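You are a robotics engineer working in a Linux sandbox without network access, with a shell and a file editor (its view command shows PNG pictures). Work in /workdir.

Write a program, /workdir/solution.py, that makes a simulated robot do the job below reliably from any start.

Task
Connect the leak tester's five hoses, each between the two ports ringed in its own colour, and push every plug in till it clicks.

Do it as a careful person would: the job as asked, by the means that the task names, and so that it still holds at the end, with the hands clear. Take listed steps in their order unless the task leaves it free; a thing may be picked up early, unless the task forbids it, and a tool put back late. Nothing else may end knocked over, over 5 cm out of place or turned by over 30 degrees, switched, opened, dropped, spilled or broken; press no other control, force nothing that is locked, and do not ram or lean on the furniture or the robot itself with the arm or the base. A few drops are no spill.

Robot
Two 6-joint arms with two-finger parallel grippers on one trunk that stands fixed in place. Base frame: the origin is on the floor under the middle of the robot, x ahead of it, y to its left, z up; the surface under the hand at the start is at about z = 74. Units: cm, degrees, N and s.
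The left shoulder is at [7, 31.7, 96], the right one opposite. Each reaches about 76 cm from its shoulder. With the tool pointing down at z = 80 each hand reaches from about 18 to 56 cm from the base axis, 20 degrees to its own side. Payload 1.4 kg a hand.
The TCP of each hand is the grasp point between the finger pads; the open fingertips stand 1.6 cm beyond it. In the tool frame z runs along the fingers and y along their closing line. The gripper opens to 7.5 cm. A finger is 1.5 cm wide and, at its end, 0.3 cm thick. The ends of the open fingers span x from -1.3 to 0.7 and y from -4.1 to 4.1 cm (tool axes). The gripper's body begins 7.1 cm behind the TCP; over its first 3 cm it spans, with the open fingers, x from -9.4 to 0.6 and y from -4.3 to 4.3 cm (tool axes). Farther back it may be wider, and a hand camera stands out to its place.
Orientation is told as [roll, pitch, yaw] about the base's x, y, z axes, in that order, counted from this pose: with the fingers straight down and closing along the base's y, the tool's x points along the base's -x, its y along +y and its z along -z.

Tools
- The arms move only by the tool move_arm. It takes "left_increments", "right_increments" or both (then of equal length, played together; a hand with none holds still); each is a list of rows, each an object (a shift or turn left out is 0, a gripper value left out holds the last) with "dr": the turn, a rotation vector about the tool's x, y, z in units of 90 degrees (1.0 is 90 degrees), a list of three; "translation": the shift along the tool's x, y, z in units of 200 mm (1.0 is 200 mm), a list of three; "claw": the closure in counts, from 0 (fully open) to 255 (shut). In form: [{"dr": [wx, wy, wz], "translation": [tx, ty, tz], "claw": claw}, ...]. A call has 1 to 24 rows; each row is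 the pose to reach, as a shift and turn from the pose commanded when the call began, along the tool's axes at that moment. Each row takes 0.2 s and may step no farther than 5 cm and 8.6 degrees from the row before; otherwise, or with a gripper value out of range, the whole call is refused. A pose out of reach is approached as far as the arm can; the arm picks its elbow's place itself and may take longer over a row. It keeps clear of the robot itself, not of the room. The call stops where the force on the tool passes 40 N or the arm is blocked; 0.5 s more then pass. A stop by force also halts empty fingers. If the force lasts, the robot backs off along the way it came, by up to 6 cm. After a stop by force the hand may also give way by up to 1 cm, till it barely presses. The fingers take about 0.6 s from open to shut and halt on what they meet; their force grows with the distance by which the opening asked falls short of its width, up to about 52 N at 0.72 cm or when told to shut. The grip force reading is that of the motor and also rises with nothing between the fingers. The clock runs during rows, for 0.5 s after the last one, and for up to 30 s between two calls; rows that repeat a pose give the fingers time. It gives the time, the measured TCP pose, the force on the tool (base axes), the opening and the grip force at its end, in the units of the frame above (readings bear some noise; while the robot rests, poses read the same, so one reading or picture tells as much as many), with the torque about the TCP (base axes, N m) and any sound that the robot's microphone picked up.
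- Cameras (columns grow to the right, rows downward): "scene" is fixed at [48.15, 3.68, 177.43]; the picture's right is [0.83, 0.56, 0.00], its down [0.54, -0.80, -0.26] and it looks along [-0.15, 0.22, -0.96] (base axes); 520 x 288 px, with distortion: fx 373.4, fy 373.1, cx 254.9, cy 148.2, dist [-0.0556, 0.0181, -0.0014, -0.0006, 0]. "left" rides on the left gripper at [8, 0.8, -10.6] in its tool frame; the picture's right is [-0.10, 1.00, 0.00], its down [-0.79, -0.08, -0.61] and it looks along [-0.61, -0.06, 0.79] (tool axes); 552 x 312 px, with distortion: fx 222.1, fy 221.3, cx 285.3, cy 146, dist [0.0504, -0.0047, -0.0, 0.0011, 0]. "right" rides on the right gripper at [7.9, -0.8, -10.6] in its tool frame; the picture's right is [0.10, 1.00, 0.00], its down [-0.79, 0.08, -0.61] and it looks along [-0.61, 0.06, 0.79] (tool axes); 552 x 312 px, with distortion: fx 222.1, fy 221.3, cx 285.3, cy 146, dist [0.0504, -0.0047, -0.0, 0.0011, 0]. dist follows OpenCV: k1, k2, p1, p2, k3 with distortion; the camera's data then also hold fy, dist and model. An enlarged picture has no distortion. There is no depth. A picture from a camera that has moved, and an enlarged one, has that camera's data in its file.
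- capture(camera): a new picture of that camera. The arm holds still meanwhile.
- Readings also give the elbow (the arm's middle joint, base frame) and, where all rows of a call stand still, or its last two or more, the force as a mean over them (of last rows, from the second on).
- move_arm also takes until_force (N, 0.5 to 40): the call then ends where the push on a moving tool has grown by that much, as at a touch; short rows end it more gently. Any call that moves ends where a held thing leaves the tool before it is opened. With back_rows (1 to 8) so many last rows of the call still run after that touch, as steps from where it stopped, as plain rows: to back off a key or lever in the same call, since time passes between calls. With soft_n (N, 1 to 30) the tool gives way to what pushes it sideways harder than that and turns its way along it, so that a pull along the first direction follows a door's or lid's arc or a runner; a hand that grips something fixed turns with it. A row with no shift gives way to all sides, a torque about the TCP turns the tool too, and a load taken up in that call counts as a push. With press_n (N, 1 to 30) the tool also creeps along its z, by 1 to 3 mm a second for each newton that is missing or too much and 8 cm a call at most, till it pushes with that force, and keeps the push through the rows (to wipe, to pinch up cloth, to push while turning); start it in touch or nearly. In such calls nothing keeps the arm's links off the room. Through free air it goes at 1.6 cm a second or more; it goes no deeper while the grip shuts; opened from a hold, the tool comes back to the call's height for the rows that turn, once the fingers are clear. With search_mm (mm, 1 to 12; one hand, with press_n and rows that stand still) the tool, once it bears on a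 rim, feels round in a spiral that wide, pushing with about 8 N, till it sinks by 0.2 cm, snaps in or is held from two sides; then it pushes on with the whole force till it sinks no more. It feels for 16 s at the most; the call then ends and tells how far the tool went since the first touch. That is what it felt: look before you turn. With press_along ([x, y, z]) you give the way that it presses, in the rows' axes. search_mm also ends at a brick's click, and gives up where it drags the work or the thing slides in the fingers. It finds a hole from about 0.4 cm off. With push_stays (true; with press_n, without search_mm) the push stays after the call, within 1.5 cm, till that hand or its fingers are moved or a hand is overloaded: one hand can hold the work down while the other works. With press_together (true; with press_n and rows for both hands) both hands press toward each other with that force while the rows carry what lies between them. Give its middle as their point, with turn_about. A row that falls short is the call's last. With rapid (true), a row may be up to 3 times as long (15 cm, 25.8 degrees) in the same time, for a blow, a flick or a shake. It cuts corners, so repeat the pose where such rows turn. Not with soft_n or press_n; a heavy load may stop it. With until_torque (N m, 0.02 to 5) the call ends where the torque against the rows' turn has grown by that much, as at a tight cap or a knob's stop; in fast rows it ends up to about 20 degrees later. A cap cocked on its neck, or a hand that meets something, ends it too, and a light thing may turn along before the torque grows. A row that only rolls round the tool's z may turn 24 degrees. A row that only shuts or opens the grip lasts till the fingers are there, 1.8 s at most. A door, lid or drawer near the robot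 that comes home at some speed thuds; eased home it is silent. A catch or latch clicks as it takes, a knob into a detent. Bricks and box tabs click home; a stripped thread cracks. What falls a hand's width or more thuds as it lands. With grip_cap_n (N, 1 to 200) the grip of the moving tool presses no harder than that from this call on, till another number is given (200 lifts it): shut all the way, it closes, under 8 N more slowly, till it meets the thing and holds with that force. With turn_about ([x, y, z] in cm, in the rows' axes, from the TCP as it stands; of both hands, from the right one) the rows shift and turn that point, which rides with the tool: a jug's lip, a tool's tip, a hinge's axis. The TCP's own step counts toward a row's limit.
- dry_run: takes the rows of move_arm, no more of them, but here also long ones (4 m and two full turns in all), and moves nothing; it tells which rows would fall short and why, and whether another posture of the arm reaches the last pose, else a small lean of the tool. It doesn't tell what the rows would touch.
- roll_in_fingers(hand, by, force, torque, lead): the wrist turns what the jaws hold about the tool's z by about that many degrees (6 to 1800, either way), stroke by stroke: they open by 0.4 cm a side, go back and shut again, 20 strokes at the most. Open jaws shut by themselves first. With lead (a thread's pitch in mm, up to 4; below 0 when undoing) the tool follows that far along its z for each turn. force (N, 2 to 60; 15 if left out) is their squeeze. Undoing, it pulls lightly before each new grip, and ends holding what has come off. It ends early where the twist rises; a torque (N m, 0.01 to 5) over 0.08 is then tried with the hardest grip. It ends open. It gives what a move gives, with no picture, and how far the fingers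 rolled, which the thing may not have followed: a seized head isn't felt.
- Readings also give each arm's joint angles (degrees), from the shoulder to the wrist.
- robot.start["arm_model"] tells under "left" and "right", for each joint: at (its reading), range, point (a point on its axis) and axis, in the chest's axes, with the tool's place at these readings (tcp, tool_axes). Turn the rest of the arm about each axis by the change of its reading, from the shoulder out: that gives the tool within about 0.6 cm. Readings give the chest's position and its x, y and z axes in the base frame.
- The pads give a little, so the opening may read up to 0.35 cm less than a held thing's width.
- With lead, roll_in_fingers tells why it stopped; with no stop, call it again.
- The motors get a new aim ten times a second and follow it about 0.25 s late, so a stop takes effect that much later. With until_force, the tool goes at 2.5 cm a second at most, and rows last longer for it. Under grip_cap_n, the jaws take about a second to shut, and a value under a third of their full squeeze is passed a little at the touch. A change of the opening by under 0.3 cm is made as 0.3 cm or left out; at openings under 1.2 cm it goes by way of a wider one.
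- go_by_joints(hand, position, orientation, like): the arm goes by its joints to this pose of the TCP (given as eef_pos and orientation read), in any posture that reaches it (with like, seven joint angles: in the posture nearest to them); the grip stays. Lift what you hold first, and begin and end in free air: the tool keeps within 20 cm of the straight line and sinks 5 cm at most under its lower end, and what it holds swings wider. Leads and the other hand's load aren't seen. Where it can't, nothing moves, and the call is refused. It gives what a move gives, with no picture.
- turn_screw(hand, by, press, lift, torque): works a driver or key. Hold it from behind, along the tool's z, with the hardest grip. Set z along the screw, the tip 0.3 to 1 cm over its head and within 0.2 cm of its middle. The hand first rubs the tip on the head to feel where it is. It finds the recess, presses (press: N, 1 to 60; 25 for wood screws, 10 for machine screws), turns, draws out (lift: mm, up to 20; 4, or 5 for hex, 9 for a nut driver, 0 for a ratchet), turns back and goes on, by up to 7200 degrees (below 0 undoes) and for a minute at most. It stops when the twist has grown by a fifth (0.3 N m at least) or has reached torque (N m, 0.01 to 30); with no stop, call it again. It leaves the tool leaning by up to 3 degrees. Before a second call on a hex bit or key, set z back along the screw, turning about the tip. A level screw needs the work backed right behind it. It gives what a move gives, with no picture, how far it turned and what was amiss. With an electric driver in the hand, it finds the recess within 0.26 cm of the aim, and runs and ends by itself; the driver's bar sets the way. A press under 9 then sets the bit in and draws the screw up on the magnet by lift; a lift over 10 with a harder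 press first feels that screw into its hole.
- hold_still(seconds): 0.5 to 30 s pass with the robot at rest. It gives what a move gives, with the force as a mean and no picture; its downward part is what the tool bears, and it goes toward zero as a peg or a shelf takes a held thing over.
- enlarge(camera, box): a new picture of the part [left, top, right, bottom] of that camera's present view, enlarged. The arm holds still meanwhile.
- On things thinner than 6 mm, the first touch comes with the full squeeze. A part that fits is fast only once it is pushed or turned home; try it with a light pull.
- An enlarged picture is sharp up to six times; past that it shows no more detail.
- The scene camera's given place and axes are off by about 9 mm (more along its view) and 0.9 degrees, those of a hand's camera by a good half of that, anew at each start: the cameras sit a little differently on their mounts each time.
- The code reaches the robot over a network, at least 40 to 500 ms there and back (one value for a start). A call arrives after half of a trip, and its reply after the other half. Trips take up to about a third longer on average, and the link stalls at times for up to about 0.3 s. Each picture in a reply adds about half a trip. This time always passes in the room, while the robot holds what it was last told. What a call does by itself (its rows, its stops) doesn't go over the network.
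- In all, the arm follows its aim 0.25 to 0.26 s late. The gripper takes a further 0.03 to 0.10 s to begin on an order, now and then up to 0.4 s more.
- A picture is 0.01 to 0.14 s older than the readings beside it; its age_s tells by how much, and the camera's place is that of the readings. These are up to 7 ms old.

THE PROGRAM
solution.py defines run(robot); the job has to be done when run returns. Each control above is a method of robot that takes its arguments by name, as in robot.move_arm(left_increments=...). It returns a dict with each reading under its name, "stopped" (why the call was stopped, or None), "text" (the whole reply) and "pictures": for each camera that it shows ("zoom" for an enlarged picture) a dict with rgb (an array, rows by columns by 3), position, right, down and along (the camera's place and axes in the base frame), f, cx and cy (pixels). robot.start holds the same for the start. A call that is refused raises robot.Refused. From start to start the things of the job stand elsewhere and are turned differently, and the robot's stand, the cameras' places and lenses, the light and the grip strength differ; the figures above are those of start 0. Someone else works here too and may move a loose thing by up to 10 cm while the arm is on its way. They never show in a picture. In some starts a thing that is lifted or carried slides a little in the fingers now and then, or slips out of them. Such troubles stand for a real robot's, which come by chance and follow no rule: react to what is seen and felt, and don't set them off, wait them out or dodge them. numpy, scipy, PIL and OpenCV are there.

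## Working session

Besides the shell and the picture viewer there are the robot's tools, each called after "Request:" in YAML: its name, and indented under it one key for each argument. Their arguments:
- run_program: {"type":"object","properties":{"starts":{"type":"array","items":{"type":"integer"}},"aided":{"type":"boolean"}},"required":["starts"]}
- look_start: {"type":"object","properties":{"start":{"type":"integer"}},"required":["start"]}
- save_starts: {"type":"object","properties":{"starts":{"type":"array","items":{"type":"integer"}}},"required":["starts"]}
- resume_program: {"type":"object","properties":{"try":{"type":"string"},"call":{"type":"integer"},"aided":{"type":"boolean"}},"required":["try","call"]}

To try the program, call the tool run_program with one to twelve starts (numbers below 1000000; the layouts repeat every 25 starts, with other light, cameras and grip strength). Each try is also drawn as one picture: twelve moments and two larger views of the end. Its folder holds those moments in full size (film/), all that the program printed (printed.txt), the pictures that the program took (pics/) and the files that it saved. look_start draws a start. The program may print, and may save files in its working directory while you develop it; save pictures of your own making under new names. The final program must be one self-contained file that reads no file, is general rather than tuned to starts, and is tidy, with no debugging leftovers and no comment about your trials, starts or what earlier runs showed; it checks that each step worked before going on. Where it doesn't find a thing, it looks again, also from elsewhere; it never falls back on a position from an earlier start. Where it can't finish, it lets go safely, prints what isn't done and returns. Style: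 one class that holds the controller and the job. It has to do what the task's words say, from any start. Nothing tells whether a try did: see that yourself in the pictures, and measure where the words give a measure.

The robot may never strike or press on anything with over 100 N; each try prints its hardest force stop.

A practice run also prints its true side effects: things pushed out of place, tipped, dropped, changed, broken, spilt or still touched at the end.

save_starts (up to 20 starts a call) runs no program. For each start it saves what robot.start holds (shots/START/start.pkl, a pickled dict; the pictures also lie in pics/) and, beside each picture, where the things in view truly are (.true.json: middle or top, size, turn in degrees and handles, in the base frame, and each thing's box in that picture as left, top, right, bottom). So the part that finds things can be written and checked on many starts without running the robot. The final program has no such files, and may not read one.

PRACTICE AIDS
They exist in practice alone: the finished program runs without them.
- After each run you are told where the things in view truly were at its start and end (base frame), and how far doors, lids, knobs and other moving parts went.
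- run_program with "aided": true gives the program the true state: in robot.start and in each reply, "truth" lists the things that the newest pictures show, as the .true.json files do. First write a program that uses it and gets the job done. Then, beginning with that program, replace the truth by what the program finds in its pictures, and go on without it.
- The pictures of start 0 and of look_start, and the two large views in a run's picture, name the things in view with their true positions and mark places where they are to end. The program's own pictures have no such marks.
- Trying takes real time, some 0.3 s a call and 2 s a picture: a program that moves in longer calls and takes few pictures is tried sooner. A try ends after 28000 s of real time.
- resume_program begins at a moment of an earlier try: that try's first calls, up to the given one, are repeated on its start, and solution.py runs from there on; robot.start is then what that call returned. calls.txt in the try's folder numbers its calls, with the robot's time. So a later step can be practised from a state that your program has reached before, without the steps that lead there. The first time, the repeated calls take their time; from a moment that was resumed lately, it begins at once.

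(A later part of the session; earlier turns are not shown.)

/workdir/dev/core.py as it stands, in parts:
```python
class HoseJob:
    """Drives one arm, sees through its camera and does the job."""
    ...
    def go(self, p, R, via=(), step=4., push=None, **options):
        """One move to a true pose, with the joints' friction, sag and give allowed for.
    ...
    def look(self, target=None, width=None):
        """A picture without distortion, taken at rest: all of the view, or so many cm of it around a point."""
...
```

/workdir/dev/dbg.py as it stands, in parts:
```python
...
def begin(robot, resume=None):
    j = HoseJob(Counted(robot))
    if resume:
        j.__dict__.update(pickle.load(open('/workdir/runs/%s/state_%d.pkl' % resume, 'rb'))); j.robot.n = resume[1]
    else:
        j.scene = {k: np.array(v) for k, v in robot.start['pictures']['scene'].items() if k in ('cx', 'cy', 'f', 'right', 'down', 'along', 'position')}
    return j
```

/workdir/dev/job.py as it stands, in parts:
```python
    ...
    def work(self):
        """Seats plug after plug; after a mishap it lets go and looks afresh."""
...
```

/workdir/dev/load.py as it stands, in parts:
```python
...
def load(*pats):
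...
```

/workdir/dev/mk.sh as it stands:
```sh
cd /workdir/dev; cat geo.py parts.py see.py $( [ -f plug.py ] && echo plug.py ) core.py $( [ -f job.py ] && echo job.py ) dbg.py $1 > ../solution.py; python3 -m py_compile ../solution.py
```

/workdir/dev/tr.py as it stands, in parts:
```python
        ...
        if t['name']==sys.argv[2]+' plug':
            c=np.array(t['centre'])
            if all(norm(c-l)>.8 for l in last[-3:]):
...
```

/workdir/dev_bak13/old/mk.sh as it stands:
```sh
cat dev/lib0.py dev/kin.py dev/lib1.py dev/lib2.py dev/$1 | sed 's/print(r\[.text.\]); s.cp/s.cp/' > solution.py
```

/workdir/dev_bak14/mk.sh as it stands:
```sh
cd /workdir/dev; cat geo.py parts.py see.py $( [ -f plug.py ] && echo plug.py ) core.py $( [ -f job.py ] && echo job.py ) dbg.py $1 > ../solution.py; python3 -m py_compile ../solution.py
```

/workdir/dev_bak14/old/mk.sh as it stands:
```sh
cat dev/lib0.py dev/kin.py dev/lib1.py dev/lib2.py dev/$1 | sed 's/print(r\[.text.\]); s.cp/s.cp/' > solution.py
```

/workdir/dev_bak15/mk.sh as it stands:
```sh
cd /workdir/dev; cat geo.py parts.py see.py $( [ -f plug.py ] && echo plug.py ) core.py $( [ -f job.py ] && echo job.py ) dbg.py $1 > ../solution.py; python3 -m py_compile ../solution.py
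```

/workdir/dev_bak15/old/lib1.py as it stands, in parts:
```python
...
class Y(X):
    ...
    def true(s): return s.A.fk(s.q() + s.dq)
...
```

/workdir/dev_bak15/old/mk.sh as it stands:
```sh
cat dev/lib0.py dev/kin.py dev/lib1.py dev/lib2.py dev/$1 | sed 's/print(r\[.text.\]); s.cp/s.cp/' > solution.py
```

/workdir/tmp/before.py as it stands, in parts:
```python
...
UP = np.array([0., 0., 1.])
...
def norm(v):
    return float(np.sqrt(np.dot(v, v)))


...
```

```bash
cd /workdir; sed -n 674,1060p solution.py
```

```text
class HoseJob:
    """Drives one arm, sees through its camera and does the job."""

    def __init__(self, robot):
        self.robot = robot
        self.reply = robot.start
        self.side = None
        self.tester = self.home = self.wall = None
        self.arranged = False
        self.ports = {}
        self.table = NOMINAL_TABLE
        self.gains = np.ones(3, np.float32)
        self.seated = set()
        self.heard = set()
        self.colour, self.held, self.trust, self.off_pad = None, None, 0, 0.
        self.leans, self.midlines, self.clutter, self.tried = [], [], [], []
        self.setbacks = self.pivots = self.restarts = 0
        self.expected = None

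    # ------------------------------------------------------------- the arm

    def use_arm(self, side):
        self.side = side
        self.arm = make_arm(self.robot.start['arm_model'][side], np.array(self.robot.start['chest position']))
        self.offsets, self.mount = np.zeros(6), np.zeros(6)
        self.sag, self.travel_sense = np.zeros(6), np.zeros(6)
        self.claw = 0
        picture = self.robot.start['pictures'][side]
        self.lens = self.in_tool_axes(picture, self.robot.start)
        self.take_reply(self.reply)
        self.reset_command()

    def read_pose(self, reply):
        angles = reply[self.side + '_orientation']
        return np.array(reply[self.side + '_eef_pos']), Rotation.from_euler('xyz', angles, degrees=True).as_matrix() @ TOOL_DOWN

    def take_reply(self, reply):
        """Keeps a reply's readings: q as read, p and R as they truly are."""
        self.reply = reply
        self.q = inverse(self.arm, *self.read_pose(reply))
        self.p, self.R = forward(self.arm, self.q + self.offsets)[:2]
        self.opening = reply[self.side + '_opening']
        for sound in re.findall('snap|pop', ' '.join(re.findall('^heard.*', reply.get('text', ''), re.M))):
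            self.heard = self.heard - {'snap'} | {sound}

    def reset_command(self):
        """Makes the commanded pose known again: the arm is sent to where it is."""
        self.command = self.read_pose(self.reply)
        self.sag = np.zeros(6)
        try:
            self.take_reply(self.robot.go_by_joints(
                hand=self.side, position=list(self.reply[self.side + '_eef_pos']),
                orientation=list(self.reply[self.side + '_orientation']), like=list(self.reply[self.side + '_joint angles'])))
        except self.robot.Refused:
            pass

    def joints_for(self, p, R):
        return inverse(self.arm, p, R) - self.offsets

    def path(self, start, goal):
        """Joint readings at short steps to a goal: on a straight line where the joints allow it."""
        first, last = forward(self.arm, start)[0], forward(self.arm, goal)[0]
        shares = np.linspace(0, 1, int(max(norm(last - first) / 2, np.abs(goal - start).max() / 5)) + 2)[1:]
        by_joints = [start + (goal - start) * share for share in shares]
        straight = [inverse(self.arm, first + (last - first) * share, forward(self.arm, q)[1]) for share, q in zip(shares, by_joints)]
        least = min(joint_margin(self.arm, start), joint_margin(self.arm, goal), 3) - .5
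        return straight if all(joint_margin(self.arm, q) > least for q in straight) else by_joints

    def drive(self, *goals, step=4., **options):
        """Commands joint readings one after the other and eases to a halt; a stop is an error."""
        path = [inverse(self.arm, *self.command)]
        for goal in goals:
            path += self.path(path[-1], within_limits(self.arm, goal))
        poses = [forward(self.arm, q)[:2] for q in path]
        spans = [max(norm(b[0] - a[0]) / step, norm(to_vector(a[1].T @ b[1])) / min(7.5, 2 + 2 * step),
                     np.abs(q - before).max() / 8, 1e-6)
                 for a, b, before, q in zip(poses, poses[1:], path, path[1:])]
        along = np.r_[0, np.cumsum(spans)]
        to_go = np.cumsum(np.r_[0, .2, .45, .7, np.ones(int(along[-1]))])
        stations = along[-1] - to_go[to_go < along[-1]][::-1]
        poses = [forward(self.arm, q)[:2] for q in np.transpose([np.interp(stations, along, joint) for joint in np.transpose(path)])]
        while poses:
            batch, poses = poses[:24], poses[24:]
            rows, self.command = self.rows_to(batch), batch[-1]
            if not self.move(rows, **options):
                return

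    def rows_to(self, poses):
        p, R = self.command
        return [dict(dr=list(to_vector(R.T @ b) / 90), translation=list(R.T @ (a - p) / 20), claw=self.claw) for a, b in poses]

    def fell_short(self, reply):
        return any(line.startswith(f'{self.side} hand ') and 'short' in line for line in reply['text'].splitlines())

    def can_press(self, p, R, force):
        """Whether the robot lets the hand come down to a pose and press on with a force."""
        goal, above = self.joints_for(p, R), self.joints_for(p + 10 * UP, R)
        stops = [(self.q + above) / 2, above, goal, goal + self.give_way(goal, -force * UP, p)]
        rows = self.rows_to([forward(self.arm, q)[:2] for q in stops])
        return not self.fell_short(self.robot.dry_run(**{self.side + '_increments': rows}))

    def move(self, rows, **options):
        """Plays rows; tells whether the arm could follow all of them."""
        self.take_reply(self.robot.move_arm(**{self.side + '_increments': rows}, **options))
        reason, short = self.reply['stopped'], self.fell_short(self.reply)
        if reason or short:
            self.reset_command()
        if reason:
            raise RuntimeError(f'the arm stopped: {reason}')
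        return not short

    def pause(self, seconds=.5):
        self.take_reply(self.robot.hold_still(seconds=seconds))

    def give_way(self, q, force, point):
        """How far the soft joints give when the tool presses with a force at a point."""
        _, _, axes, points = forward(self.arm, q + self.offsets)
        return np.degrees(np.cross(axes, (point - points) / 100) @ force / JOINT_STIFFNESS)

    def go(self, p, R, via=(), step=4., push=None, **options):
        """One move to a true pose, with the joints' friction, sag and give allowed for.

        push is a force to press with and its point.
        """
        if norm(p - self.p) > 6:
            self.sag = np.zeros(6)
        goal = self.joints_for(p, R)
        stops = [self.joints_for(*pose) for pose in via]
        error = goal - (stops[-1] if stops else self.q)
        self.travel_sense = np.where(np.abs(error) > .12, np.sign(error), .8 * self.travel_sense)
        lead = self.sag + (0 if push is None else self.give_way(goal, *push))
        self.drive(*[q + lead for q in stops], goal + lead + self.travel_sense * JOINT_FRICTION, step=step, **options)
        return goal - self.q

    def settle(self, p, R, tolerance=.15, tries=5, point=PAD, via=(), step=4.):
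        """Moves through free air until a point of the tool is where it should be; gives up if it is held back."""
        def miss():
            return self.p + self.R @ point - p - R @ point

        before = np.zeros(3)
        for _ in range(tries):
            error = self.go(p, R, via, step)
            via = ()
            if norm(miss()) > 1.5:
                self.pause()
                error = self.joints_for(p, R) - self.q
            if norm(miss()) < tolerance:
                return True
            if norm(miss()) > 2.5:
                self.reset_command()
            elif norm(miss()) > .4 and norm(miss() - before) < .15 * norm(before):
                break
            else:
                self.sag = self.sag + .55 * error * min(.8 / norm(miss()), 1) * (np.abs(error) > .12)
            before = miss()
        if norm(miss()) > .5:
            self.sag = np.zeros(6)
        return False

    def set_grip(self, opening, force=200):
        self.claw = claw_for(opening)
        self.move([dict(claw=self.claw)], grip_cap_n=force)

    # ------------------------------------------------------------ the room

    def on_tester(self, local):
        origin, yaw = self.tester
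        return origin + np.asarray(local, float) @ turn(UP, yaw).T

    def tester_local(self, points):
        origin, yaw = self.tester
        return (points - origin) @ turn(UP, yaw)

    def port(self, key):
        return self.on_tester(PORTS[key])

    def open_ports(self, colour):
        return [self.ports[row, colour] for row in (BLOCKS, MANIFOLD) if self.ports[row, colour] not in self.seated]

    def unfinished(self):
        return [colour for colour in COLOURS if self.open_ports(colour)]

    def begun(self):
        """Colours of the hoses that have one end seated."""
        return [colour for colour in COLOURS if self.seated and len(self.open_ports(colour)) == 1]

    def own_side(self):
        """The side of the tester that the arm stands on: 1 or -1."""
        return np.sign(self.arm.points[0][1])

    def lane(self, colour):
        return PORTS[self.ports[BLOCKS, colour]][1]

    def hose_side(self, colour):
        """The side of a hose's manifold port that its block stands on: 1 or -1."""
        lane = PORTS[self.ports[MANIFOLD, colour]][1]
        return np.sign(self.lane(colour) - lane) or (1 if lane < 0 else -1)

    def clearance(self, points, margin=.3, hoses=False):
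        """Height of each point over the table, the wall, the shelf, the tester, its seated plugs and, if asked, their arches."""
        floor = np.maximum(self.table, tops(SHELF_BOX, points, 1.5))
        if self.tester:
            boxes = [(x - .7, x + .7, y - .7, y + .7, z + 4) for x, y, z in (PORTS[key] for key in self.seated)]
            if hoses and self.seated:
                lanes = [PORTS[key][1] for key in self.seated]
                boxes.append((-1, 8.5, min(lanes), max(lanes), ARCH_TOP))
                boxes += [(7.5, 26, self.lane(colour) - 2, self.lane(colour) + 2, ARCH_TOP) for colour in self.begun()]
            floor = np.maximum(floor, self.tester[0][2] + tops(np.array(list(TESTER_BOXES) + boxes), self.tester_local(points), margin))
        if self.wall:
            floor[(points - self.wall[0]) @ self.wall[1] > -.8] = np.inf
        return points[:, 2] - floor

    def reachable(self, p, R, margin=3.):
        """Whether the joints allow a pose, with the camera clear of the arm's own base."""
        return joint_margin(self.arm, self.joints_for(p, R)) > margin and self.radius(p + R @ self.lens.origin) > BASE_ROOM

    def radius(self, p):
        """Distance from the arm's base to a point, seen from above."""
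        return norm((p - self.arm.points[0])[:2])

    def outward(self, p):
        """Heading from the arm's base to a point."""
        return bearing(p - self.arm.points[0])

    def raised(self, p, R, height):
        """The nearest pose within reach that has the pads at a height or above."""
        pad = p + R @ PAD
        away = level(self.outward(pad))
        for drop, back, lean in sorted(product((0, 3, 6, 10), (0, 3, 6, 10, 15), (0, 10, 20, 30)),
                                       key=lambda c: c[0] * 3 + c[1] + c[2] / 4):
            axes = turn(cross(away, UP), lean) @ R
            place = pad + UP * max(height - drop - pad[2], 0) - away * back - axes @ PAD
            if self.reachable(place, axes):
                return place, axes
        return p, R

    def travel(self, p, R, height=None, step=4., tolerance=2.5):
        """Goes up, across and down to a pose; over standing hoses it goes higher."""
        if height is None:
            height = self.table + 11
            if self.begun() or (self.seated and min(self.tester_local(np.array([self.p, p]))[:, 0]) < 18):
                height = self.table + 23
        via = [self.raised(self.p, self.R, height), self.raised(p, R, height)]
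        return self.settle(p, R, tolerance, 4, via=via, step=step)

    # ---------------------------------------------------------- the camera

    def in_tool_axes(self, picture, reply):
        p, R = self.read_pose(reply)
        return SimpleNamespace(rgb=picture['rgb'].astype(np.float32), f=picture['f'], centre=np.array([picture['cx'], picture['cy']]),
                               origin=R.T @ (picture['position'] - p),
                               axes=R.T @ orthonormal([picture['right'], picture['down'], picture['along']]))

    def placed(self, shot, p, R, mount=None):
        """The view of a picture that was taken with the tool at a true pose."""
        mount = self.mount if mount is None else mount
        return SimpleNamespace(rgb=shot.rgb, f=shot.f, centre=shot.centre, shot=shot,
                               origin=p + R @ (shot.origin + mount[:3]), axes=R @ from_vector(mount[3:]) @ shot.axes)

    def look(self, target=None, width=None):
        """A picture without distortion, taken at rest: all of the view, or so many cm of it around a point."""
        size = np.array(self.lens.rgb.shape[1::-1])
        half, middle = size / 2, size / 2
        if target is not None:
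            view = self.placed(self.lens, self.p, self.R)
            depth = (target - view.origin) @ view.axes[:, 2]
            half = half * np.clip(view.f * width / depth / size[0], 1 / 6, 1)
            middle = np.clip(project(view, target), half, size - half)
        box = [int(round(v)) for v in np.r_[middle - half, middle + half]]
        for _ in range(4):
            picture = self.robot.enlarge(camera=self.side, box=box)
            shot = self.in_tool_axes(picture['pictures']['zoom'], self.reply)
            if norm(shot.origin - self.lens.origin) < .4 and norm(to_vector(shot.axes @ self.lens.axes.T)) < .3:
                break
            self.pause()
        shot.origin, shot.axes, shot.rgb = self.lens.origin, self.lens.axes, shot.rgb * self.gains
        return self.placed(shot, self.p, self.R)

    def balance(self, view):
        """Sets the white balance by a view that shows mostly the table."""
        white = np.median(view.rgb.reshape(-1, 3), 0) / self.gains * WHITE_OVER_TABLE
        gains = np.float32(white.min() / white)
        view.rgb, self.gains = view.rgb * gains / self.gains, gains

    def viewpoint(self, target, wishes, room=3.):
        """The first wished pose (heading, tilt, roll, distance) that can show a point above the fingers."""
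        for heading, tilt, roll, distance in wishes:
            R = attitude(heading, tilt, roll)
            p = target - R @ (self.lens.origin + distance * SIGHT)
            points = p + hand_points(self.opening) @ R.T
            if self.reachable(p, R) and self.clearance(points, 2, True).min() > room:
                return p, R
        return None

    # ---------------------------------------------------------- the tester

    def rest_pose(self, swung=50):
        """High up, to the arm's own side."""
        heading = swung * np.sign(self.arm.points[0][1])
        R = attitude(heading + 180, -10)
        return np.r_[self.arm.points[0][:2] + 24 * level(heading)[:2], self.table + 30], R

    def search_tester(self, swung):
        """Looks for the tester with this arm's camera, and turns towards any rings on its side."""
        base = self.arm.points[0]
        heading = swung * np.sign(base[1])
        pose = np.r_[base[:2] + 20 * level(heading)[:2], self.table + 23], attitude(heading + 180, 10)
        for shift, tilts in ((0, (10, 20, 30)), (-3, (20, 30, 10)), (2, (0, 10, 20)), (0, ())):
            self.travel(*pose)
            rings = [ring for ring in find_rings(self.look()) if abs(ring[1][2] - self.table - PORT_HEIGHT) < 5]
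            found = fit_tester(rings)
            if found:
                self.tester, self.ports = found[:2], found[2]
                return True
            if len(rings) < 2 or np.mean([place[1] for _, place in rings]) / base[1] < .3:
                break
            middle = np.mean([place for _, place in rings], 0) + [shift, 0, 0]
            pose = self.viewpoint(middle, [(180, t, 0, d) for d in (29, 26, 23, 20) for t in tilts], 9) or pose
        return False

    def find_tester(self):
        """Picks the arm that has the tester in front of it and parks the other."""
        for side in ('left', 'right'):
            self.use_arm(side)
            self.travel(*self.rest_pose(), height=self.table + 28)
        for swung, side in product((0, -25, 25), ('left', 'right')):
            self.use_arm(side)
            if self.search_tester(swung):
                return
            self.travel(*self.rest_pose(), height=self.table + 28)
        raise RuntimeError('the tester was not found')

    def match_rings(self, rings, within):
        """Pairs seen rings with ports, by colour and by the shift that suits most of them."""
        pairs = [(self.ports[row, colour], place) for colour, place in rings for row in (MANIFOLD, BLOCKS)
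                 if (row, colour) in self.ports and abs(place[2] - self.tester[0][2]) < 4]
        shifts = [(place - self.on_tester(PORTS[key]))[:2] for key, place in pairs]
        groups = [[pair for pair, other in zip(pairs, shifts) if norm(other - shift) < 2.5]
                  for shift in sorted(shifts, key=norm) if norm(shift) < within]
        return max(groups, key=len, default=[])

    def calibrate(self):
        """Finds the joints' offsets, the camera's true seat and the tester's pose from views of the rings."""
        sightings = []
        wishes = [(180, 15, 0), (180, 35, 0), (150, 20, 22), (110, 20, 0), (110, 0, -20), (150, 5, -20), (180, 0, 0),
                  (210, 5, 20), (250, 0, 20), (250, 20, 0), (210, 20, -22)]
        for heading, tilt, roll in wishes:
            pose = self.viewpoint(self.on_tester([3.75, 0, 0]),
                                  [(heading, tilt + more, roll, d) for more in (0, 10, -10) for d in (25, 21)])
            if pose:
                self.settle(*pose, 2.5, 1, via=[self.raised(*pose, self.table + 14)])
                view = self.look()
                pairs = self.match_rings(find_rings(view), 6)
                if len(pairs) >= 3:
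                    sightings.append((self.q, view.shot, [PORTS[key] for key, _ in pairs],
                                      project(view, np.array([p for _, p in pairs]))))
        if len(sightings) < 4:
            raise RuntimeError('too few views of the rings to calibrate the arm')
        origin = np.r_[self.tester[0][:2], self.table + PORT_HEIGHT]
        spread = np.array([.01, .6, .6, 2, 2, 2] + [.45, .25, .8] + [.5] * 3 + [9, 9, .3, 9])

        def misses(x):
            values, found = x * spread, [x]
            for q, shot, ports, pixels in sightings:
                view = self.placed(shot, *forward(self.arm, q + values[:6])[:2], values[6:12])
                places = origin + values[12:15] + np.array(ports) @ turn(UP, self.tester[1] + values[15]).T
                found.append((project(view, places) - pixels).ravel() / (.008 * shot.f))
            return np.concatenate(found)

        rough = least_squares(misses, np.zeros(16), loss='soft_l1', f_scale=2)
        fit = least_squares(misses, rough.x, loss='cauchy', f_scale=2)
        values = fit.x * spread
        self.offsets, self.mount = values[:6], values[6:12]
        self.tester = origin + values[12:15], self.tester[1] + values[15]
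        self.table = self.tester[0][2] - PORT_HEIGHT
        self.p, self.R = forward(self.arm, self.q + self.offsets)[:2]

    def port_views(self):
        """Views of the ports, one after the other."""
        middle = self.on_tester([3.75, 0, 0])
        for heading, roll in ((180, 0), (150, 15), (210, -15), (110, 0), (250, 0)):
            pose = self.viewpoint(middle, [(heading, t, roll, d) for d in (27, 31, 35, 39) for t in (20, 10, 0, -10)], 2)
            if pose:
                self.travel(*pose)
                view = self.look(middle, 50)
                yield view
```

```bash
cd /workdir; python3 - <<'E'
import json,glob
f=sorted(glob.glob('shots/*/pics/*scene*.true.json')+glob.glob('shots/*/*scene*.true.json'))[0]
d=json.load(open(f)); print(f); 
for t in (d if isinstance(d,list) else d.get('things',d)): print(str(t)[:220])
E
grep -n "def look" -A22 dev/core.py | head -40
cat > dev/x11.py <<'E'
def run(robot):
    j = begin(robot)
    inner = HoseJob.feel_in
    def feel_in(self, axes, port):
        if not inner(self, axes, port):
            return False
        def height(tag):
            self.look(port, 30)
            near = [(t.get('name'), t.get('middle') or t.get('top')) for t in self.truth
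                    if 'plug' in str(t.get('name')) and norm((np.array(t.get('middle') or t.get('top')) - port)[:2]) < 3]
            print(tag, sorted(self.heard), near, 'hand z', round(self.p[2], 2), 'Fz', self.reply[self.side + '_ft_force'][2])
            self.heard.clear()
        height('seated')
        p0, R = self.p, self.R
        for cycle in range(2):
            for force in range(6, 32, 2):
                self.go(np.r_[p0[:2], self.p[2]] if force == 6 else here, R, step=.8, push=(force * UP, port))
                if force == 6: here = np.r_[p0[:2], self.p[2]]
                popped = 'pop' in self.heard
                height('pull %d' % force)
                if popped or self.p[2] > p0[2] + 1.5:
                    break
                if cycle == 1:
                    self.go(np.r_[p0[:2], self.p[2] - .03], R, step=.8)
                    height('   eased')
            self.go(np.r_[p0[:2], self.p[2]], R, step=.8)
            for force in range(1, 32, 2):
                self.go(np.r_[p0[:2], self.p[2]], R, step=.8, push=(-force * UP, port))
                snapped = 'snap' in self.heard
                height('push %d' % force)
                if snapped:
                    break
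            self.go(np.r_[p0[:2], self.p[2]], R, step=.8, push=(-(force + 6) * UP, port))
            height('push more')
            self.go(np.r_[p0[:2], self.p[2] + .15], R, step=1.5)
            height('relaxed')
        raise KeyboardInterrupt
    HoseJob.feel_in = feel_in
    try:
        j.work()
    except KeyboardInterrupt: pass
    except Exception: print(traceback.format_exc())
E
sh dev/mk.sh x11.py
```

```text
shots/0/pics/000_scene.true.json
{'name': 'blue hose', 'centre': [53.2, 45.0, 74.5], 'corners': [[54.3, 59.0, 74.7], [53.1, 31.0, 74.7], [53.1, 31.0, 74.7], [54.3, 59.0, 74.7]], 'top_z': 74.8, 'box': [324, 101, 377, 177]}
{'name': 'blue plug', 'centre': [54.7, 61.2, 74.7], 'size': [1.4, 1.4, 4.6], 'yaw': -11.0, 'tilt': 90, 'foot_top_z': [73.7, 75.7], 'box': [375, 91, 387, 102]}
{'name': 'blue plug', 'centre': [53.2, 28.7, 74.7], 'size': [1.4, 1.4, 4.6], 'yaw': -177.0, 'tilt': 90, 'foot_top_z': [73.7, 75.7], 'box': [315, 176, 326, 191]}
{'name': 'red hose', 'centre': [38.8, 46.3, 74.4], 'corners': [[35.8, 60.0, 74.7], [35.8, 60.0, 74.7], [41.7, 32.6, 74.7], [41.7, 32.6, 74.7]], 'top_z': 74.7, 'box': [292, 67, 326, 150]}
{'name': 'red plug', 'centre': [35.3, 62.2, 74.7], 'size': [1.4, 1.4, 4.6], 'yaw': 34.0, 'tilt': 91, 'foot_top_z': [74.0, 75.5], 'box': [324, 55, 330, 68]}
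{'name': 'red plug', 'centre': [42.2, 30.4, 74.7], 'size': [1.4, 1.4, 4.6], 'yaw': -169.0, 'tilt': 90, 'foot_top_z': [74.0, 75.4], 'box': [286, 150, 294, 165]}
{'name': 'white hose', 'centre': [54.0, 53.3, 74.4], 'corners': [[51.0, 67.0, 74.7], [51.0, 67.0, 74.7], [57.5, 39.8, 74.7], [57.5, 39.8, 74.7]], 'top_z': 74.7, 'box': [352, 75, 380, 160]}
{'name': 'white plug', 'centre': [50.6, 69.3, 74.7], 'size': [1.4, 1.4, 4.6], 'yaw': -170.0, 'tilt': 90, 'foot_top_z': [73.9, 75.5], 'box': [378, 63, 385, 76]}
{'name': 'white plug', 'centre': [58.1, 37.5, 74.7], 'size': [1.4, 1.4, 4.6], 'yaw': 13.0, 'tilt': 90, 'foot_top_z': [73.9, 75.5], 'box': [347, 159, 355, 175]}
{'name': 'green hose', 'centre': [39.0, 8.9, 74.4], 'corners': [[44.2, 21.9, 74.7], [33.8, -4.1, 74.7], [33.8, -4.1, 74.7], [44.2, 21.9, 74.7]], 'top_z': 74.7, 'box': [194, 185, 280, 245]}
{'name': 'green plug', 'centre': [45.1, 24.1, 74.7], 'size': [1.4, 1.4, 4.6], 'yaw': -21.0, 'tilt': 90, 'foot_top_z': [74.0, 75.4], 'box': [280, 175, 294, 187]}
{'name': 'green plug', 'centre': [33.0, -6.2, 74.7], 'size': [1.4, 1.4, 4.6], 'yaw': -18.0, 'tilt': 90, 'foot_top_z': [74.0, 75.4], 'box': [179, 243, 195, 255]}
{'name': 'yellow hose', 'centre': [60.9, 25.2, 74.4], 'corners': [[64.5, 38.7, 74.7], [57.3, 11.7, 74.7], [57.3, 11.7, 74.7], [64.5, 38.7, 74.7]], 'top_z': 74.7, 'box': [300, 176, 374, 245]}
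{'name': 'yellow plug', 'centre': [65.1, 41.0, 74.7], 'size': [1.4, 1.4, 4.6], 'yaw': -15.0, 'tilt': 90, 'foot_top_z': [74.0, 75.4], 'box': [372, 165, 385, 177]}
{'name': 'yellow plug', 'centre': [56.7, 9.4, 74.7], 'size': [1.4, 1.4, 4.6], 'yaw': 165.0, 'tilt': 90, 'foot_top_z': [74.0, 75.4], 'box': [287, 243, 301, 257]}
{'name': 'worn segment', 'centre': [24.8, -12.2, 75.4], 'size': [5.4, 5.4, 2.8], 'yaw': -55.0, 'tilt': 0, 'foot_top_z': [74.0, 76.8], 'box': [137, 240, 159, 261]}
267:    def look(self, target=None, width=None):
268-        """A picture without distortion, taken at rest: all of the view, or so many cm of it around a point."""
269-        size = np.array(self.lens.rgb.shape[1::-1])
270-        half, middle = size / 2, size / 2
271-        if target is not None:
272-            view = self.placed(self.lens, self.p, self.R)
273-            depth = (target - view.origin) @ view.axes[:, 2]
274-            half = half * np.clip(view.f * width / depth / size[0], 1 / 6, 1)
275-            middle = np.clip(project(view, target), half, size - half)
276-        box = [int(round(v)) for v in np.r_[middle - half, middle + half]]
277-        for _ in range(4):
278-            picture = self.robot.enlarge(camera=self.side, box=box)
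279-            self.seen(picture)  #dbg
280-            shot = self.in_tool_axes(picture['pictures']['zoom'], self.reply)
281-            if norm(shot.origin - self.lens.origin) < .4 and norm(to_vector(shot.axes @ self.lens.axes.T)) < .3:
282-                break
283-            say('  . drift', shot.origin - self.lens.origin, to_vector(shot.axes @ self.lens.axes.T))  #dbg
284-            self.pause()
285-        shot.origin, shot.axes, shot.rgb = self.lens.origin, self.lens.axes, shot.rgb * self.gains
286-        return self.placed(shot, self.p, self.R)
287-
288-    def balance(self, view):
289-        """Sets the white balance by a view that shows mostly the table."""
```

```bash
cd /workdir; python3 - <<'E'
s=open('dev/x11.py').read()
s=s.replace("t.get('middle') or t.get('top')) for t in self.truth","t['centre'], t.get('tilt')) for t in self.truth").replace("np.array(t.get('middle') or t.get('top'))","np.array(t['centre'])").replace("[:2]) < 3]","[:2]) < 4]")
s=s.replace("if 'plug' in str(t.get('name'))","if 'plug' in str(t.get('name')) and 'centre' in t")
open('dev/x11.py','w').write(s)
E
sed -n 8,12p dev/x11.py; sh dev/mk.sh x11.py
```

```text
            self.look(port, 30)
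            near = [(t.get('name'), t['centre'], t.get('tilt')) for t in self.truth
                    if 'plug' in str(t.get('name')) and 'centre' in t and norm((np.array(t['centre']) - port)[:2]) < 4]
            print(tag, sorted(self.heard), near, 'hand z', round(self.p[2], 2), 'Fz', self.reply[self.side + '_ft_force'][2])
            self.heard.clear()
```

Request:
run_program:
  starts: [1012,1005]
  aided: true

```text
start 1012: the program ran to its end; ended at 228 s after 169 calls; force stops 0; side effects: leak plug green manifold is still touched; picture: runs/045_start1012/film.png
truly, at the start (base frame, cm): blue hose middle [50.0, 53.8, 74.4]; blue plug middle [50.0, 70.1, 74.7], turned 0.0 degrees; blue plug middle [50.0, 37.5, 74.7], turned 180.0 degrees; red hose middle [53.4, 52.6, 74.4]; red plug middle [53.4, 68.9, 74.7], turned 0.0 degrees; red plug middle [53.4, 36.3, 74.7], turned 180.0 degrees; white hose middle [62.1, 49.2, 74.4]; white plug middle [59.8, 65.4, 74.7], turned 9.0 degrees; white plug middle [64.5, 33.1, 74.7], turned -176.0 degrees; green hose middle [50.4, 14.5, 74.6]; green plug middle [49.7, 30.8, 74.7], turned 1.0 degrees; green plug middle [51.0, -1.8, 74.7], turned -175.0 degrees; yellow hose middle [48.5, 3.4, 74.4]; yellow plug middle [57.3, 17.0, 74.7], turned 141.0 degrees; yellow plug middle [42.2, -11.6, 74.7], turned -18.0 degrees; worn segment middle [29.8, -12.2, 75.4], turned -55.0 degrees
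truly, at the end (base frame, cm): blue hose middle [50.0, 53.8, 74.4]; blue plug middle [50.0, 70.1, 74.7], turned 0.0 degrees; blue plug middle [50.0, 37.5, 74.7], turned 180.0 degrees; red hose middle [53.4, 52.6, 74.4]; red plug middle [53.4, 68.9, 74.7], turned 0.0 degrees; red plug middle [53.4, 36.3, 74.7], turned 180.0 degrees; white hose middle [59.1, 49.2, 74.4]; white plug middle [59.7, 65.1, 74.7], turned -12.0 degrees; white plug middle [63.9, 34.0, 74.7], turned -152.0 degrees; green hose middle [44.2, 49.9, 84.0]; green plug middle [33.6, 50.8, 81.9], turned 54.0 degrees; green plug middle [57.5, 48.9, 75.6], turned -80.0 degrees; yellow hose middle [48.4, 3.5, 74.4]; yellow plug middle [57.1, 17.2, 74.7], turned -40.0 degrees; yellow plug middle [42.1, -11.4, 74.7], turned 161.0 degrees; leak tester middle [34.7, 35.2, 76.8], turned -93.0 degrees
sh 5 [] [('green plug', [33.4, 50.7, 83.9], 1)] hand z 85.3 Fz 0.3
push 7 [] [('green plug', [33.1, 50.4, 82.7], 3)] hand z 84.06 Fz -0.1
push 9 [] [('green plug', [32.8, 50.2, 81.9], 3)] hand z 83.28 Fz 5.1
push 11 [] [('green plug', [32.8, 50.2, 81.9], 3)] hand z 83.2 Fz 13.0
push 13 [] [('green plug', [32.9, 50.2, 81.9], 3)] hand z 83.17 Fz 15.0
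push 15 [] [('green plug', [32.9, 50.2, 81.9], 2)] hand z 83.14 Fz 17.0
push 17 [] [('green plug', [32.9, 50.3, 81.9], 3)] hand z 83.12 Fz 20.4
push 19 [] [('green plug', [32.9, 50.3, 81.9], 2)] hand z 83.11 Fz 21.6
push 21 [] [('green plug', [33.0, 50.3, 81.9], 3)] hand z 83.09 Fz 24.1
push 23 [] [('green plug', [33.0, 50.3, 81.9], 2)] hand z 82.98 Fz 25.6
push 25 [] [('green plug', [33.0, 50.3, 81.9], 2)] hand z 82.85 Fz 26.0
push 27 [] [('green plug', [33.0, 50.3, 81.9], 2)] hand z 82.62 Fz 28.2
push 29 [] [('green plug', [33.1, 50.3, 81.9], 2)] hand z 82.58 Fz 30.5
push 31 [] [('green plug', [33.1, 50.3, 81.9], 2)] hand z 82.52 Fz 34.3
push more [] [('green plug', [33.2, 50.4, 81.9], 3)] hand z 82.36 Fz 37.7
relaxed [] [('green plug', [33.3, 50.4, 81.9], 4)] hand z 83.17 Fz 5.0
pull 6 [] [('green plug', [34.4, 51.5, 82.4], 1)] hand z 83.67 Fz 0.2
push 1 [] [('green plug', [33.9, 51.0, 82.4], 2)] hand z 83.65 Fz -0.2
push 3 [] [('green plug', [33.5, 50.8, 82.1], 2)] hand z 83.36 Fz -0.7
push 5 [] [('green plug', [33.6, 50.8, 81.9], 3)] hand z 83.16 Fz 3.7
push 7 [] [('green plug', [33.6, 50.8, 81.9], 3)] hand z 83.12 Fz 7.4
push 9 [] [('green plug', [33.6, 50.8, 81.9], 3)] hand z 83.12 Fz 8.8
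push 11 [] [('green plug', [33.6, 50.8, 81.9], 3)] hand z 83.1 Fz 12.3
push 13 [] [('green plug', [33.6, 50.8, 81.9], 3)] hand z 83.06 Fz 13.2
push 15 [] [('green plug', [33.6, 50.8, 81.9], 3)] hand z 83.03 Fz 18.2
push 17 [] [('green plug', [33.6, 50.8, 81.9], 3)] hand z 83.02 Fz 19.6
push 19 [] [('green plug', [33.6, 50.8, 81.9], 3)] hand z 83.0 Fz 18.5
push 21 [] [('green plug', [33.6, 50.8, 81.9], 2)] hand z 82.99 Fz 22.0
push 23 [] [('green plug', [33.6, 50.8, 81.9], 3)] hand z 82.93 Fz 25.0
push 25 [] [('green plug', [33.6, 50.8, 81.9], 3)] hand z 82.81 Fz 25.8
push 27 [] [('green plug', [33.6, 50.8, 81.9], 3)] hand z 82.51 Fz 27.4
push 29 [] [('green plug', [33.6, 50.8, 81.9], 2)] hand z 82.48 Fz 27.3
push 31 [] [('green plug', [33.6, 50.8, 81.9], 2)] hand z 82.44 Fz 32.4
push more [] [('green plug', [33.6, 50.8, 81.9], 3)] hand z 82.4 Fz 37.4
relaxed [] [('green plug', [33.6, 50.8, 81.9], 2)] hand z 83.17 Fz 3.2

start 1005: the program ran to its end; ended at 307 s after 218 calls; force stops 0; side effects: leak plug white chamber is still touched; leak hose white is still touched; picture: runs/045_start1005/film.png
truly, at the start (base frame, cm): blue hose middle [45.0, 48.8, 74.4]; blue plug middle [45.0, 65.1, 74.7], turned 0.0 degrees; blue plug middle [45.0, 32.5, 74.7], turned 180.0 degrees; red hose middle [55.6, 43.1, 74.4]; red plug middle [54.6, 59.3, 74.7], turned -2.0 degrees; red plug middle [58.9, 27.2, 74.7], turned -172.0 degrees; white hose middle [54.0, 39.8, 74.7]; white plug middle [58.6, 55.5, 74.7], turned -19.0 degrees; white plug middle [49.3, 24.2, 74.7], turned 165.0 degrees; green hose middle [45.5, 7.0, 74.4]; green plug middle [45.3, 23.3, 74.7], turned 1.0 degrees; green plug middle [45.7, -9.3, 74.7], turned 177.0 degrees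; yellow hose middle [57.3, 17.3, 74.4]; yellow plug middle [61.8, 33.0, 74.7], turned 166.0 degrees; yellow plug middle [52.9, 1.6, 74.7], turned -16.0 degrees; leak tester middle [28.2, 36.2, 76.8], turned -85.0 degrees
truly, at the end (base frame, cm): blue hose middle [45.8, 49.0, 74.4]; blue plug middle [45.1, 65.2, 74.7], turned -176.0 degrees; blue plug middle [45.1, 32.7, 74.7], turned -5.0 degrees; red hose middle [54.5, 43.0, 74.4]; red plug middle [54.7, 59.0, 74.7], turned -6.0 degrees; red plug middle [58.6, 27.5, 74.7], turned -156.0 degrees; white hose middle [40.2, 39.8, 84.9]; white plug middle [52.3, 41.1, 75.8], turned -83.0 degrees; white plug middle [29.8, 38.5, 81.9], turned 100.0 degrees; green hose middle [45.5, 7.0, 74.4]; green plug middle [45.3, 23.3, 74.7], turned 1.0 degrees; green plug middle [45.7, -9.3, 74.7], turned 177.0 degrees; yellow hose middle [57.3, 17.3, 74.4]; yellow plug middle [61.8, 33.0, 74.7], turned 166.0 degrees; yellow plug middle [52.9, 1.6, 74.7], turned -16.0 degrees; leak tester middle [32.0, 36.9, 76.8], turned -91.0 degrees
sh 5 [] [('white plug', [29.7, 38.4, 82.9], 2)] hand z 84.14 Fz -1.1
push 7 [] [('white plug', [29.5, 38.4, 82.2], 3)] hand z 83.5 Fz 0.5
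push 9 [] [('white plug', [29.4, 38.4, 81.9], 3)] hand z 83.16 Fz 6.2
push 11 [] [('white plug', [29.4, 38.4, 81.9], 3)] hand z 83.12 Fz 13.7
push 13 [] [('white plug', [29.4, 38.4, 81.9], 3)] hand z 83.08 Fz 16.0
push 15 [] [('white plug', [29.5, 38.4, 81.9], 3)] hand z 83.08 Fz 16.3
push 17 [] [('white plug', [29.5, 38.4, 81.9], 3)] hand z 83.06 Fz 18.3
push 19 [] [('white plug', [29.5, 38.4, 81.9], 2)] hand z 83.06 Fz 21.1
push 21 [] [('white plug', [29.5, 38.4, 81.9], 3)] hand z 82.97 Fz 22.5
push 23 [] [('white plug', [29.6, 38.4, 81.9], 2)] hand z 82.76 Fz 25.7
push 25 [] [('white plug', [29.6, 38.5, 81.9], 2)] hand z 82.65 Fz 29.0
push 27 [] [('white plug', [29.6, 38.5, 81.9], 2)] hand z 82.64 Fz 30.9
push 29 [] [('white plug', [29.7, 38.5, 81.9], 2)] hand z 82.64 Fz 33.8
push 31 [] [('white plug', [29.7, 38.5, 81.9], 2)] hand z 82.64 Fz 34.4
push more [] [('white plug', [29.7, 38.5, 81.9], 4)] hand z 82.29 Fz 35.4
relaxed [] [('white plug', [29.8, 38.5, 81.9], 4)] hand z 82.82 Fz 4.7
pull 6 [] [('white plug', [31.6, 39.2, 82.6], 1)] hand z 83.5 Fz -0.2
push 1 [] [('white plug', [30.4, 38.8, 82.7], 3)] hand z 83.55 Fz -0.5
push 3 [] [('white plug', [30.2, 38.7, 82.4], 3)] hand z 83.34 Fz 0.4
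push 5 [] [('white plug', [29.7, 38.5, 82.0], 4)] hand z 82.93 Fz 0.5
push 7 [] [('white plug', [29.7, 38.5, 81.9], 5)] hand z 82.79 Fz 6.9
push 9 [] [('white plug', [29.7, 38.5, 81.9], 4)] hand z 82.76 Fz 8.4
push 11 [] [('white plug', [29.7, 38.5, 81.9], 4)] hand z 82.75 Fz 10.8
push 13 [] [('white plug', [29.7, 38.5, 81.9], 4)] hand z 82.73 Fz 14.3
push 15 [] [('white plug', [29.8, 38.5, 81.9], 4)] hand z 82.72 Fz 17.6
push 17 [] [('white plug', [29.7, 38.5, 81.9], 4)] hand z 82.7 Fz 20.1
push 19 [] [('white plug', [29.7, 38.5, 81.9], 4)] hand z 82.66 Fz 23.3
push 21 [] [('white plug', [29.7, 38.5, 81.9], 4)] hand z 82.59 Fz 23.5
push 23 [] [('white plug', [29.7, 38.5, 81.9], 4)] hand z 82.45 Fz 24.7
push 25 [] [('white plug', [29.7, 38.5, 81.9], 4)] hand z 82.3 Fz 28.1
push 27 [] [('white plug', [29.7, 38.5, 81.9], 4)] hand z 82.27 Fz 31.9
push 29 [] [('white plug', [29.7, 38.5, 81.9], 4)] hand z 82.26 Fz 34.0
push 31 [] [('white plug', [29.7, 38.5, 81.9], 4)] hand z 82.25 Fz 34.8
push more [] [('white plug', [29.8, 38.5, 81.9], 6)] hand z 82.07 Fz 38.7
relaxed [] [('white plug', [29.8, 38.5, 81.9], 5)] hand z 82.6 Fz 2.9
```

```bash
cd /workdir; cp tmp/solution_v2.py solution.py; for d in runs/045*; do echo $d; cat $d/printed.txt | cut -c1-200; done
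```

```text
runs/045_start1005
seated ['snap'] [('white plug', [30.5, 38.8, 80.7], 0)] hand z 81.92 Fz -3.1
pull 6 [] [('white plug', [30.5, 38.8, 80.7], 0)] hand z 81.94 Fz -6.8
pull 8 [] [('white plug', [30.5, 38.8, 80.7], 0)] hand z 82.0 Fz -8.8
pull 10 [] [('white plug', [30.5, 38.8, 80.7], 0)] hand z 81.98 Fz -9.4
pull 12 [] [('white plug', [30.5, 38.8, 80.7], 0)] hand z 81.97 Fz -9.8
pull 14 [] [('white plug', [30.5, 38.8, 80.8], 1)] hand z 82.08 Fz -9.8
pull 16 [] [('white plug', [30.5, 38.8, 80.8], 1)] hand z 82.13 Fz -8.6
pull 18 [] [('white plug', [30.5, 38.8, 80.9], 1)] hand z 82.15 Fz -9.6
pull 20 [] [('white plug', [30.5, 38.8, 81.0], 1)] hand z 82.26 Fz -10.0
pull 22 ['pop'] [('white plug', [34.3, 40.3, 83.6], 8)] hand z 84.64 Fz -1.2
push 1 [] [('white plug', [30.5, 38.8, 83.6], 0)] hand z 84.79 Fz -0.4
push 3 [] [('white plug', [30.3, 38.7, 83.3], 1)] hand z 84.55 Fz -1.0
push 5 [] [('white plug', [29.7, 38.4, 82.9], 2)] hand z 84.14 Fz -1.1
push 7 [] [('white plug', [29.5, 38.4, 82.2], 3)] hand z 83.5 Fz 0.5
push 9 [] [('white plug', [29.4, 38.4, 81.9], 3)] hand z 83.16 Fz 6.2
push 11 [] [('white plug', [29.4, 38.4, 81.9], 3)] hand z 83.12 Fz 13.7
push 13 [] [('white plug', [29.4, 38.4, 81.9], 3)] hand z 83.08 Fz 16.0
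push 15 [] [('white plug', [29.5, 38.4, 81.9], 3)] hand z 83.08 Fz 16.3
push 17 [] [('white plug', [29.5, 38.4, 81.9], 3)] hand z 83.06 Fz 18.3
push 19 [] [('white plug', [29.5, 38.4, 81.9], 2)] hand z 83.06 Fz 21.1
push 21 [] [('white plug', [29.5, 38.4, 81.9], 3)] hand z 82.97 Fz 22.5
push 23 [] [('white plug', [29.6, 38.4, 81.9], 2)] hand z 82.76 Fz 25.7
push 25 [] [('white plug', [29.6, 38.5, 81.9], 2)] hand z 82.65 Fz 29.0
push 27 [] [('white plug', [29.6, 38.5, 81.9], 2)] hand z 82.64 Fz 30.9
push 29 [] [('white plug', [29.7, 38.5, 81.9], 2)] hand z 82.64 Fz 33.8
push 31 [] [('white plug', [29.7, 38.5, 81.9], 2)] hand z 82.64 Fz 34.4
push more [] [('white plug', [29.7, 38.5, 81.9], 4)] hand z 82.29 Fz 35.4
relaxed [] [('white plug', [29.8, 38.5, 81.9], 4)] hand z 82.82 Fz 4.7
pull 6 [] [('white plug', [31.6, 39.2, 82.6], 1)] hand z 83.5 Fz -0.2
push 1 [] [('white plug', [30.4, 38.8, 82.7], 3)] hand z 83.55 Fz -0.5
push 3 [] [('white plug', [30.2, 38.7, 82.4], 3)] hand z 83.34 Fz 0.4
push 5 [] [('white plug', [29.7, 38.5, 82.0], 4)] hand z 82.93 Fz 0.5
push 7 [] [('white plug', [29.7, 38.5, 81.9], 5)] hand z 82.79 Fz 6.9
push 9 [] [('white plug', [29.7, 38.5, 81.9], 4)] hand z 82.76 Fz 8.4
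push 11 [] [('white plug', [29.7, 38.5, 81.9], 4)] hand z 82.75 Fz 10.8
push 13 [] [('white plug', [29.7, 38.5, 81.9], 4)] hand z 82.73 Fz 14.3
push 15 [] [('white plug', [29.8, 38.5, 81.9], 4)] hand z 82.72 Fz 17.6
push 17 [] [('white plug', [29.7, 38.5, 81.9], 4)] hand z 82.7 Fz 20.1
push 19 [] [('white plug', [29.7, 38.5, 81.9], 4)] hand z 82.66 Fz 23.3
push 21 [] [('white plug', [29.7, 38.5, 81.9], 4)] hand z 82.59 Fz 23.5
push 23 [] [('white plug', [29.7, 38.5, 81.9], 4)] hand z 82.45 Fz 24.7
push 25 [] [('white plug', [29.7, 38.5, 81.9], 4)] hand z 82.3 Fz 28.1
push 27 [] [('white plug', [29.7, 38.5, 81.9], 4)] hand z 82.27 Fz 31.9
push 29 [] [('white plug', [29.7, 38.5, 81.9], 4)] hand z 82.26 Fz 34.0
push 31 [] [('white plug', [29.7, 38.5, 81.9], 4)] hand z 82.25 Fz 34.8
push more [] [('white plug', [29.8, 38.5, 81.9], 6)] hand z 82.07 Fz 38.7
relaxed [] [('white plug', [29.8, 38.5, 81.9], 5)] hand z 82.6 Fz 2.9
runs/045_start1012
seated ['snap'] [('green plug', [34.0, 51.1, 80.7], 1)] hand z 82.11 Fz -1.3
pull 6 [] [('green plug', [34.0, 51.1, 80.7], 1)] hand z 82.19 Fz -5.8
pull 8 [] [('green plug', [34.0, 51.1, 80.7], 1)] hand z 82.2 Fz -8.8
pull 10 [] [('green plug', [34.0, 51.1, 80.7], 1)] hand z 82.23 Fz -10.1
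pull 12 [] [('green plug', [34.0, 51.1, 80.8], 1)] hand z 82.35 Fz -10.0
pull 14 [] [('green plug', [34.0, 51.1, 81.0], 1)] hand z 82.47 Fz -8.7
pull 16 [] [('green plug', [34.0, 51.1, 81.0], 1)] hand z 82.5 Fz -9.4
pull 18 ['pop'] [('green plug', [36.8, 53.3, 84.1], 8)] hand z 85.37 Fz -0.8
push 1 [] [('green plug', [34.1, 51.2, 84.3], 1)] hand z 85.73 Fz -0.4
push 3 [] [('green plug', [34.0, 51.1, 84.3], 1)] hand z 85.7 Fz -0.6
push 5 [] [('green plug', [33.4, 50.7, 83.9], 1)] hand z 85.3 Fz 0.3
push 7 [] [('green plug', [33.1, 50.4, 82.7], 3)] hand z 84.06 Fz -0.1
push 9 [] [('green plug', [32.8, 50.2, 81.9], 3)] hand z 83.28 Fz 5.1
push 11 [] [('green plug', [32.8, 50.2, 81.9], 3)] hand z 83.2 Fz 13.0
push 13 [] [('green plug', [32.9, 50.2, 81.9], 3)] hand z 83.17 Fz 15.0
push 15 [] [('green plug', [32.9, 50.2, 81.9], 2)] hand z 83.14 Fz 17.0
push 17 [] [('green plug', [32.9, 50.3, 81.9], 3)] hand z 83.12 Fz 20.4
push 19 [] [('green plug', [32.9, 50.3, 81.9], 2)] hand z 83.11 Fz 21.6
push 21 [] [('green plug', [33.0, 50.3, 81.9], 3)] hand z 83.09 Fz 24.1
push 23 [] [('green plug', [33.0, 50.3, 81.9], 2)] hand z 82.98 Fz 25.6
push 25 [] [('green plug', [33.0, 50.3, 81.9], 2)] hand z 82.85 Fz 26.0
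push 27 [] [('green plug', [33.0, 50.3, 81.9], 2)] hand z 82.62 Fz 28.2
push 29 [] [('green plug', [33.1, 50.3, 81.9], 2)] hand z 82.58 Fz 30.5
push 31 [] [('green plug', [33.1, 50.3, 81.9], 2)] hand z 82.52 Fz 34.3
push more [] [('green plug', [33.2, 50.4, 81.9], 3)] hand z 82.36 Fz 37.7
relaxed [] [('green plug', [33.3, 50.4, 81.9], 4)] hand z 83.17 Fz 5.0
pull 6 [] [('green plug', [34.4, 51.5, 82.4], 1)] hand z 83.67 Fz 0.2
push 1 [] [('green plug', [33.9, 51.0, 82.4], 2)] hand z 83.65 Fz -0.2
push 3 [] [('green plug', [33.5, 50.8, 82.1], 2)] hand z 83.36 Fz -0.7
push 5 [] [('green plug', [33.6, 50.8, 81.9], 3)] hand z 83.16 Fz 3.7
push 7 [] [('green plug', [33.6, 50.8, 81.9], 3)] hand z 83.12 Fz 7.4
push 9 [] [('green plug', [33.6, 50.8, 81.9], 3)] hand z 83.12 Fz 8.8
push 11 [] [('green plug', [33.6, 50.8, 81.9], 3)] hand z 83.1 Fz 12.3
push 13 [] [('green plug', [33.6, 50.8, 81.9], 3)] hand z 83.06 Fz 13.2
push 15 [] [('green plug', [33.6, 50.8, 81.9], 3)] hand z 83.03 Fz 18.2
push 17 [] [('green plug', [33.6, 50.8, 81.9], 3)] hand z 83.02 Fz 19.6
push 19 [] [('green plug', [33.6, 50.8, 81.9], 3)] hand z 83.0 Fz 18.5
push 21 [] [('green plug', [33.6, 50.8, 81.9], 2)] hand z 82.99 Fz 22.0
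push 23 [] [('green plug', [33.6, 50.8, 81.9], 3)] hand z 82.93 Fz 25.0
push 25 [] [('green plug', [33.6, 50.8, 81.9], 3)] hand z 82.81 Fz 25.8
push 27 [] [('green plug', [33.6, 50.8, 81.9], 3)] hand z 82.51 Fz 27.4
push 29 [] [('green plug', [33.6, 50.8, 81.9], 2)] hand z 82.48 Fz 27.3
push 31 [] [('green plug', [33.6, 50.8, 81.9], 2)] hand z 82.44 Fz 32.4
push more [] [('green plug', [33.6, 50.8, 81.9], 3)] hand z 82.4 Fz 37.4
relaxed [] [('green plug', [33.6, 50.8, 81.9], 2)] hand z 83.17 Fz 3.2
```

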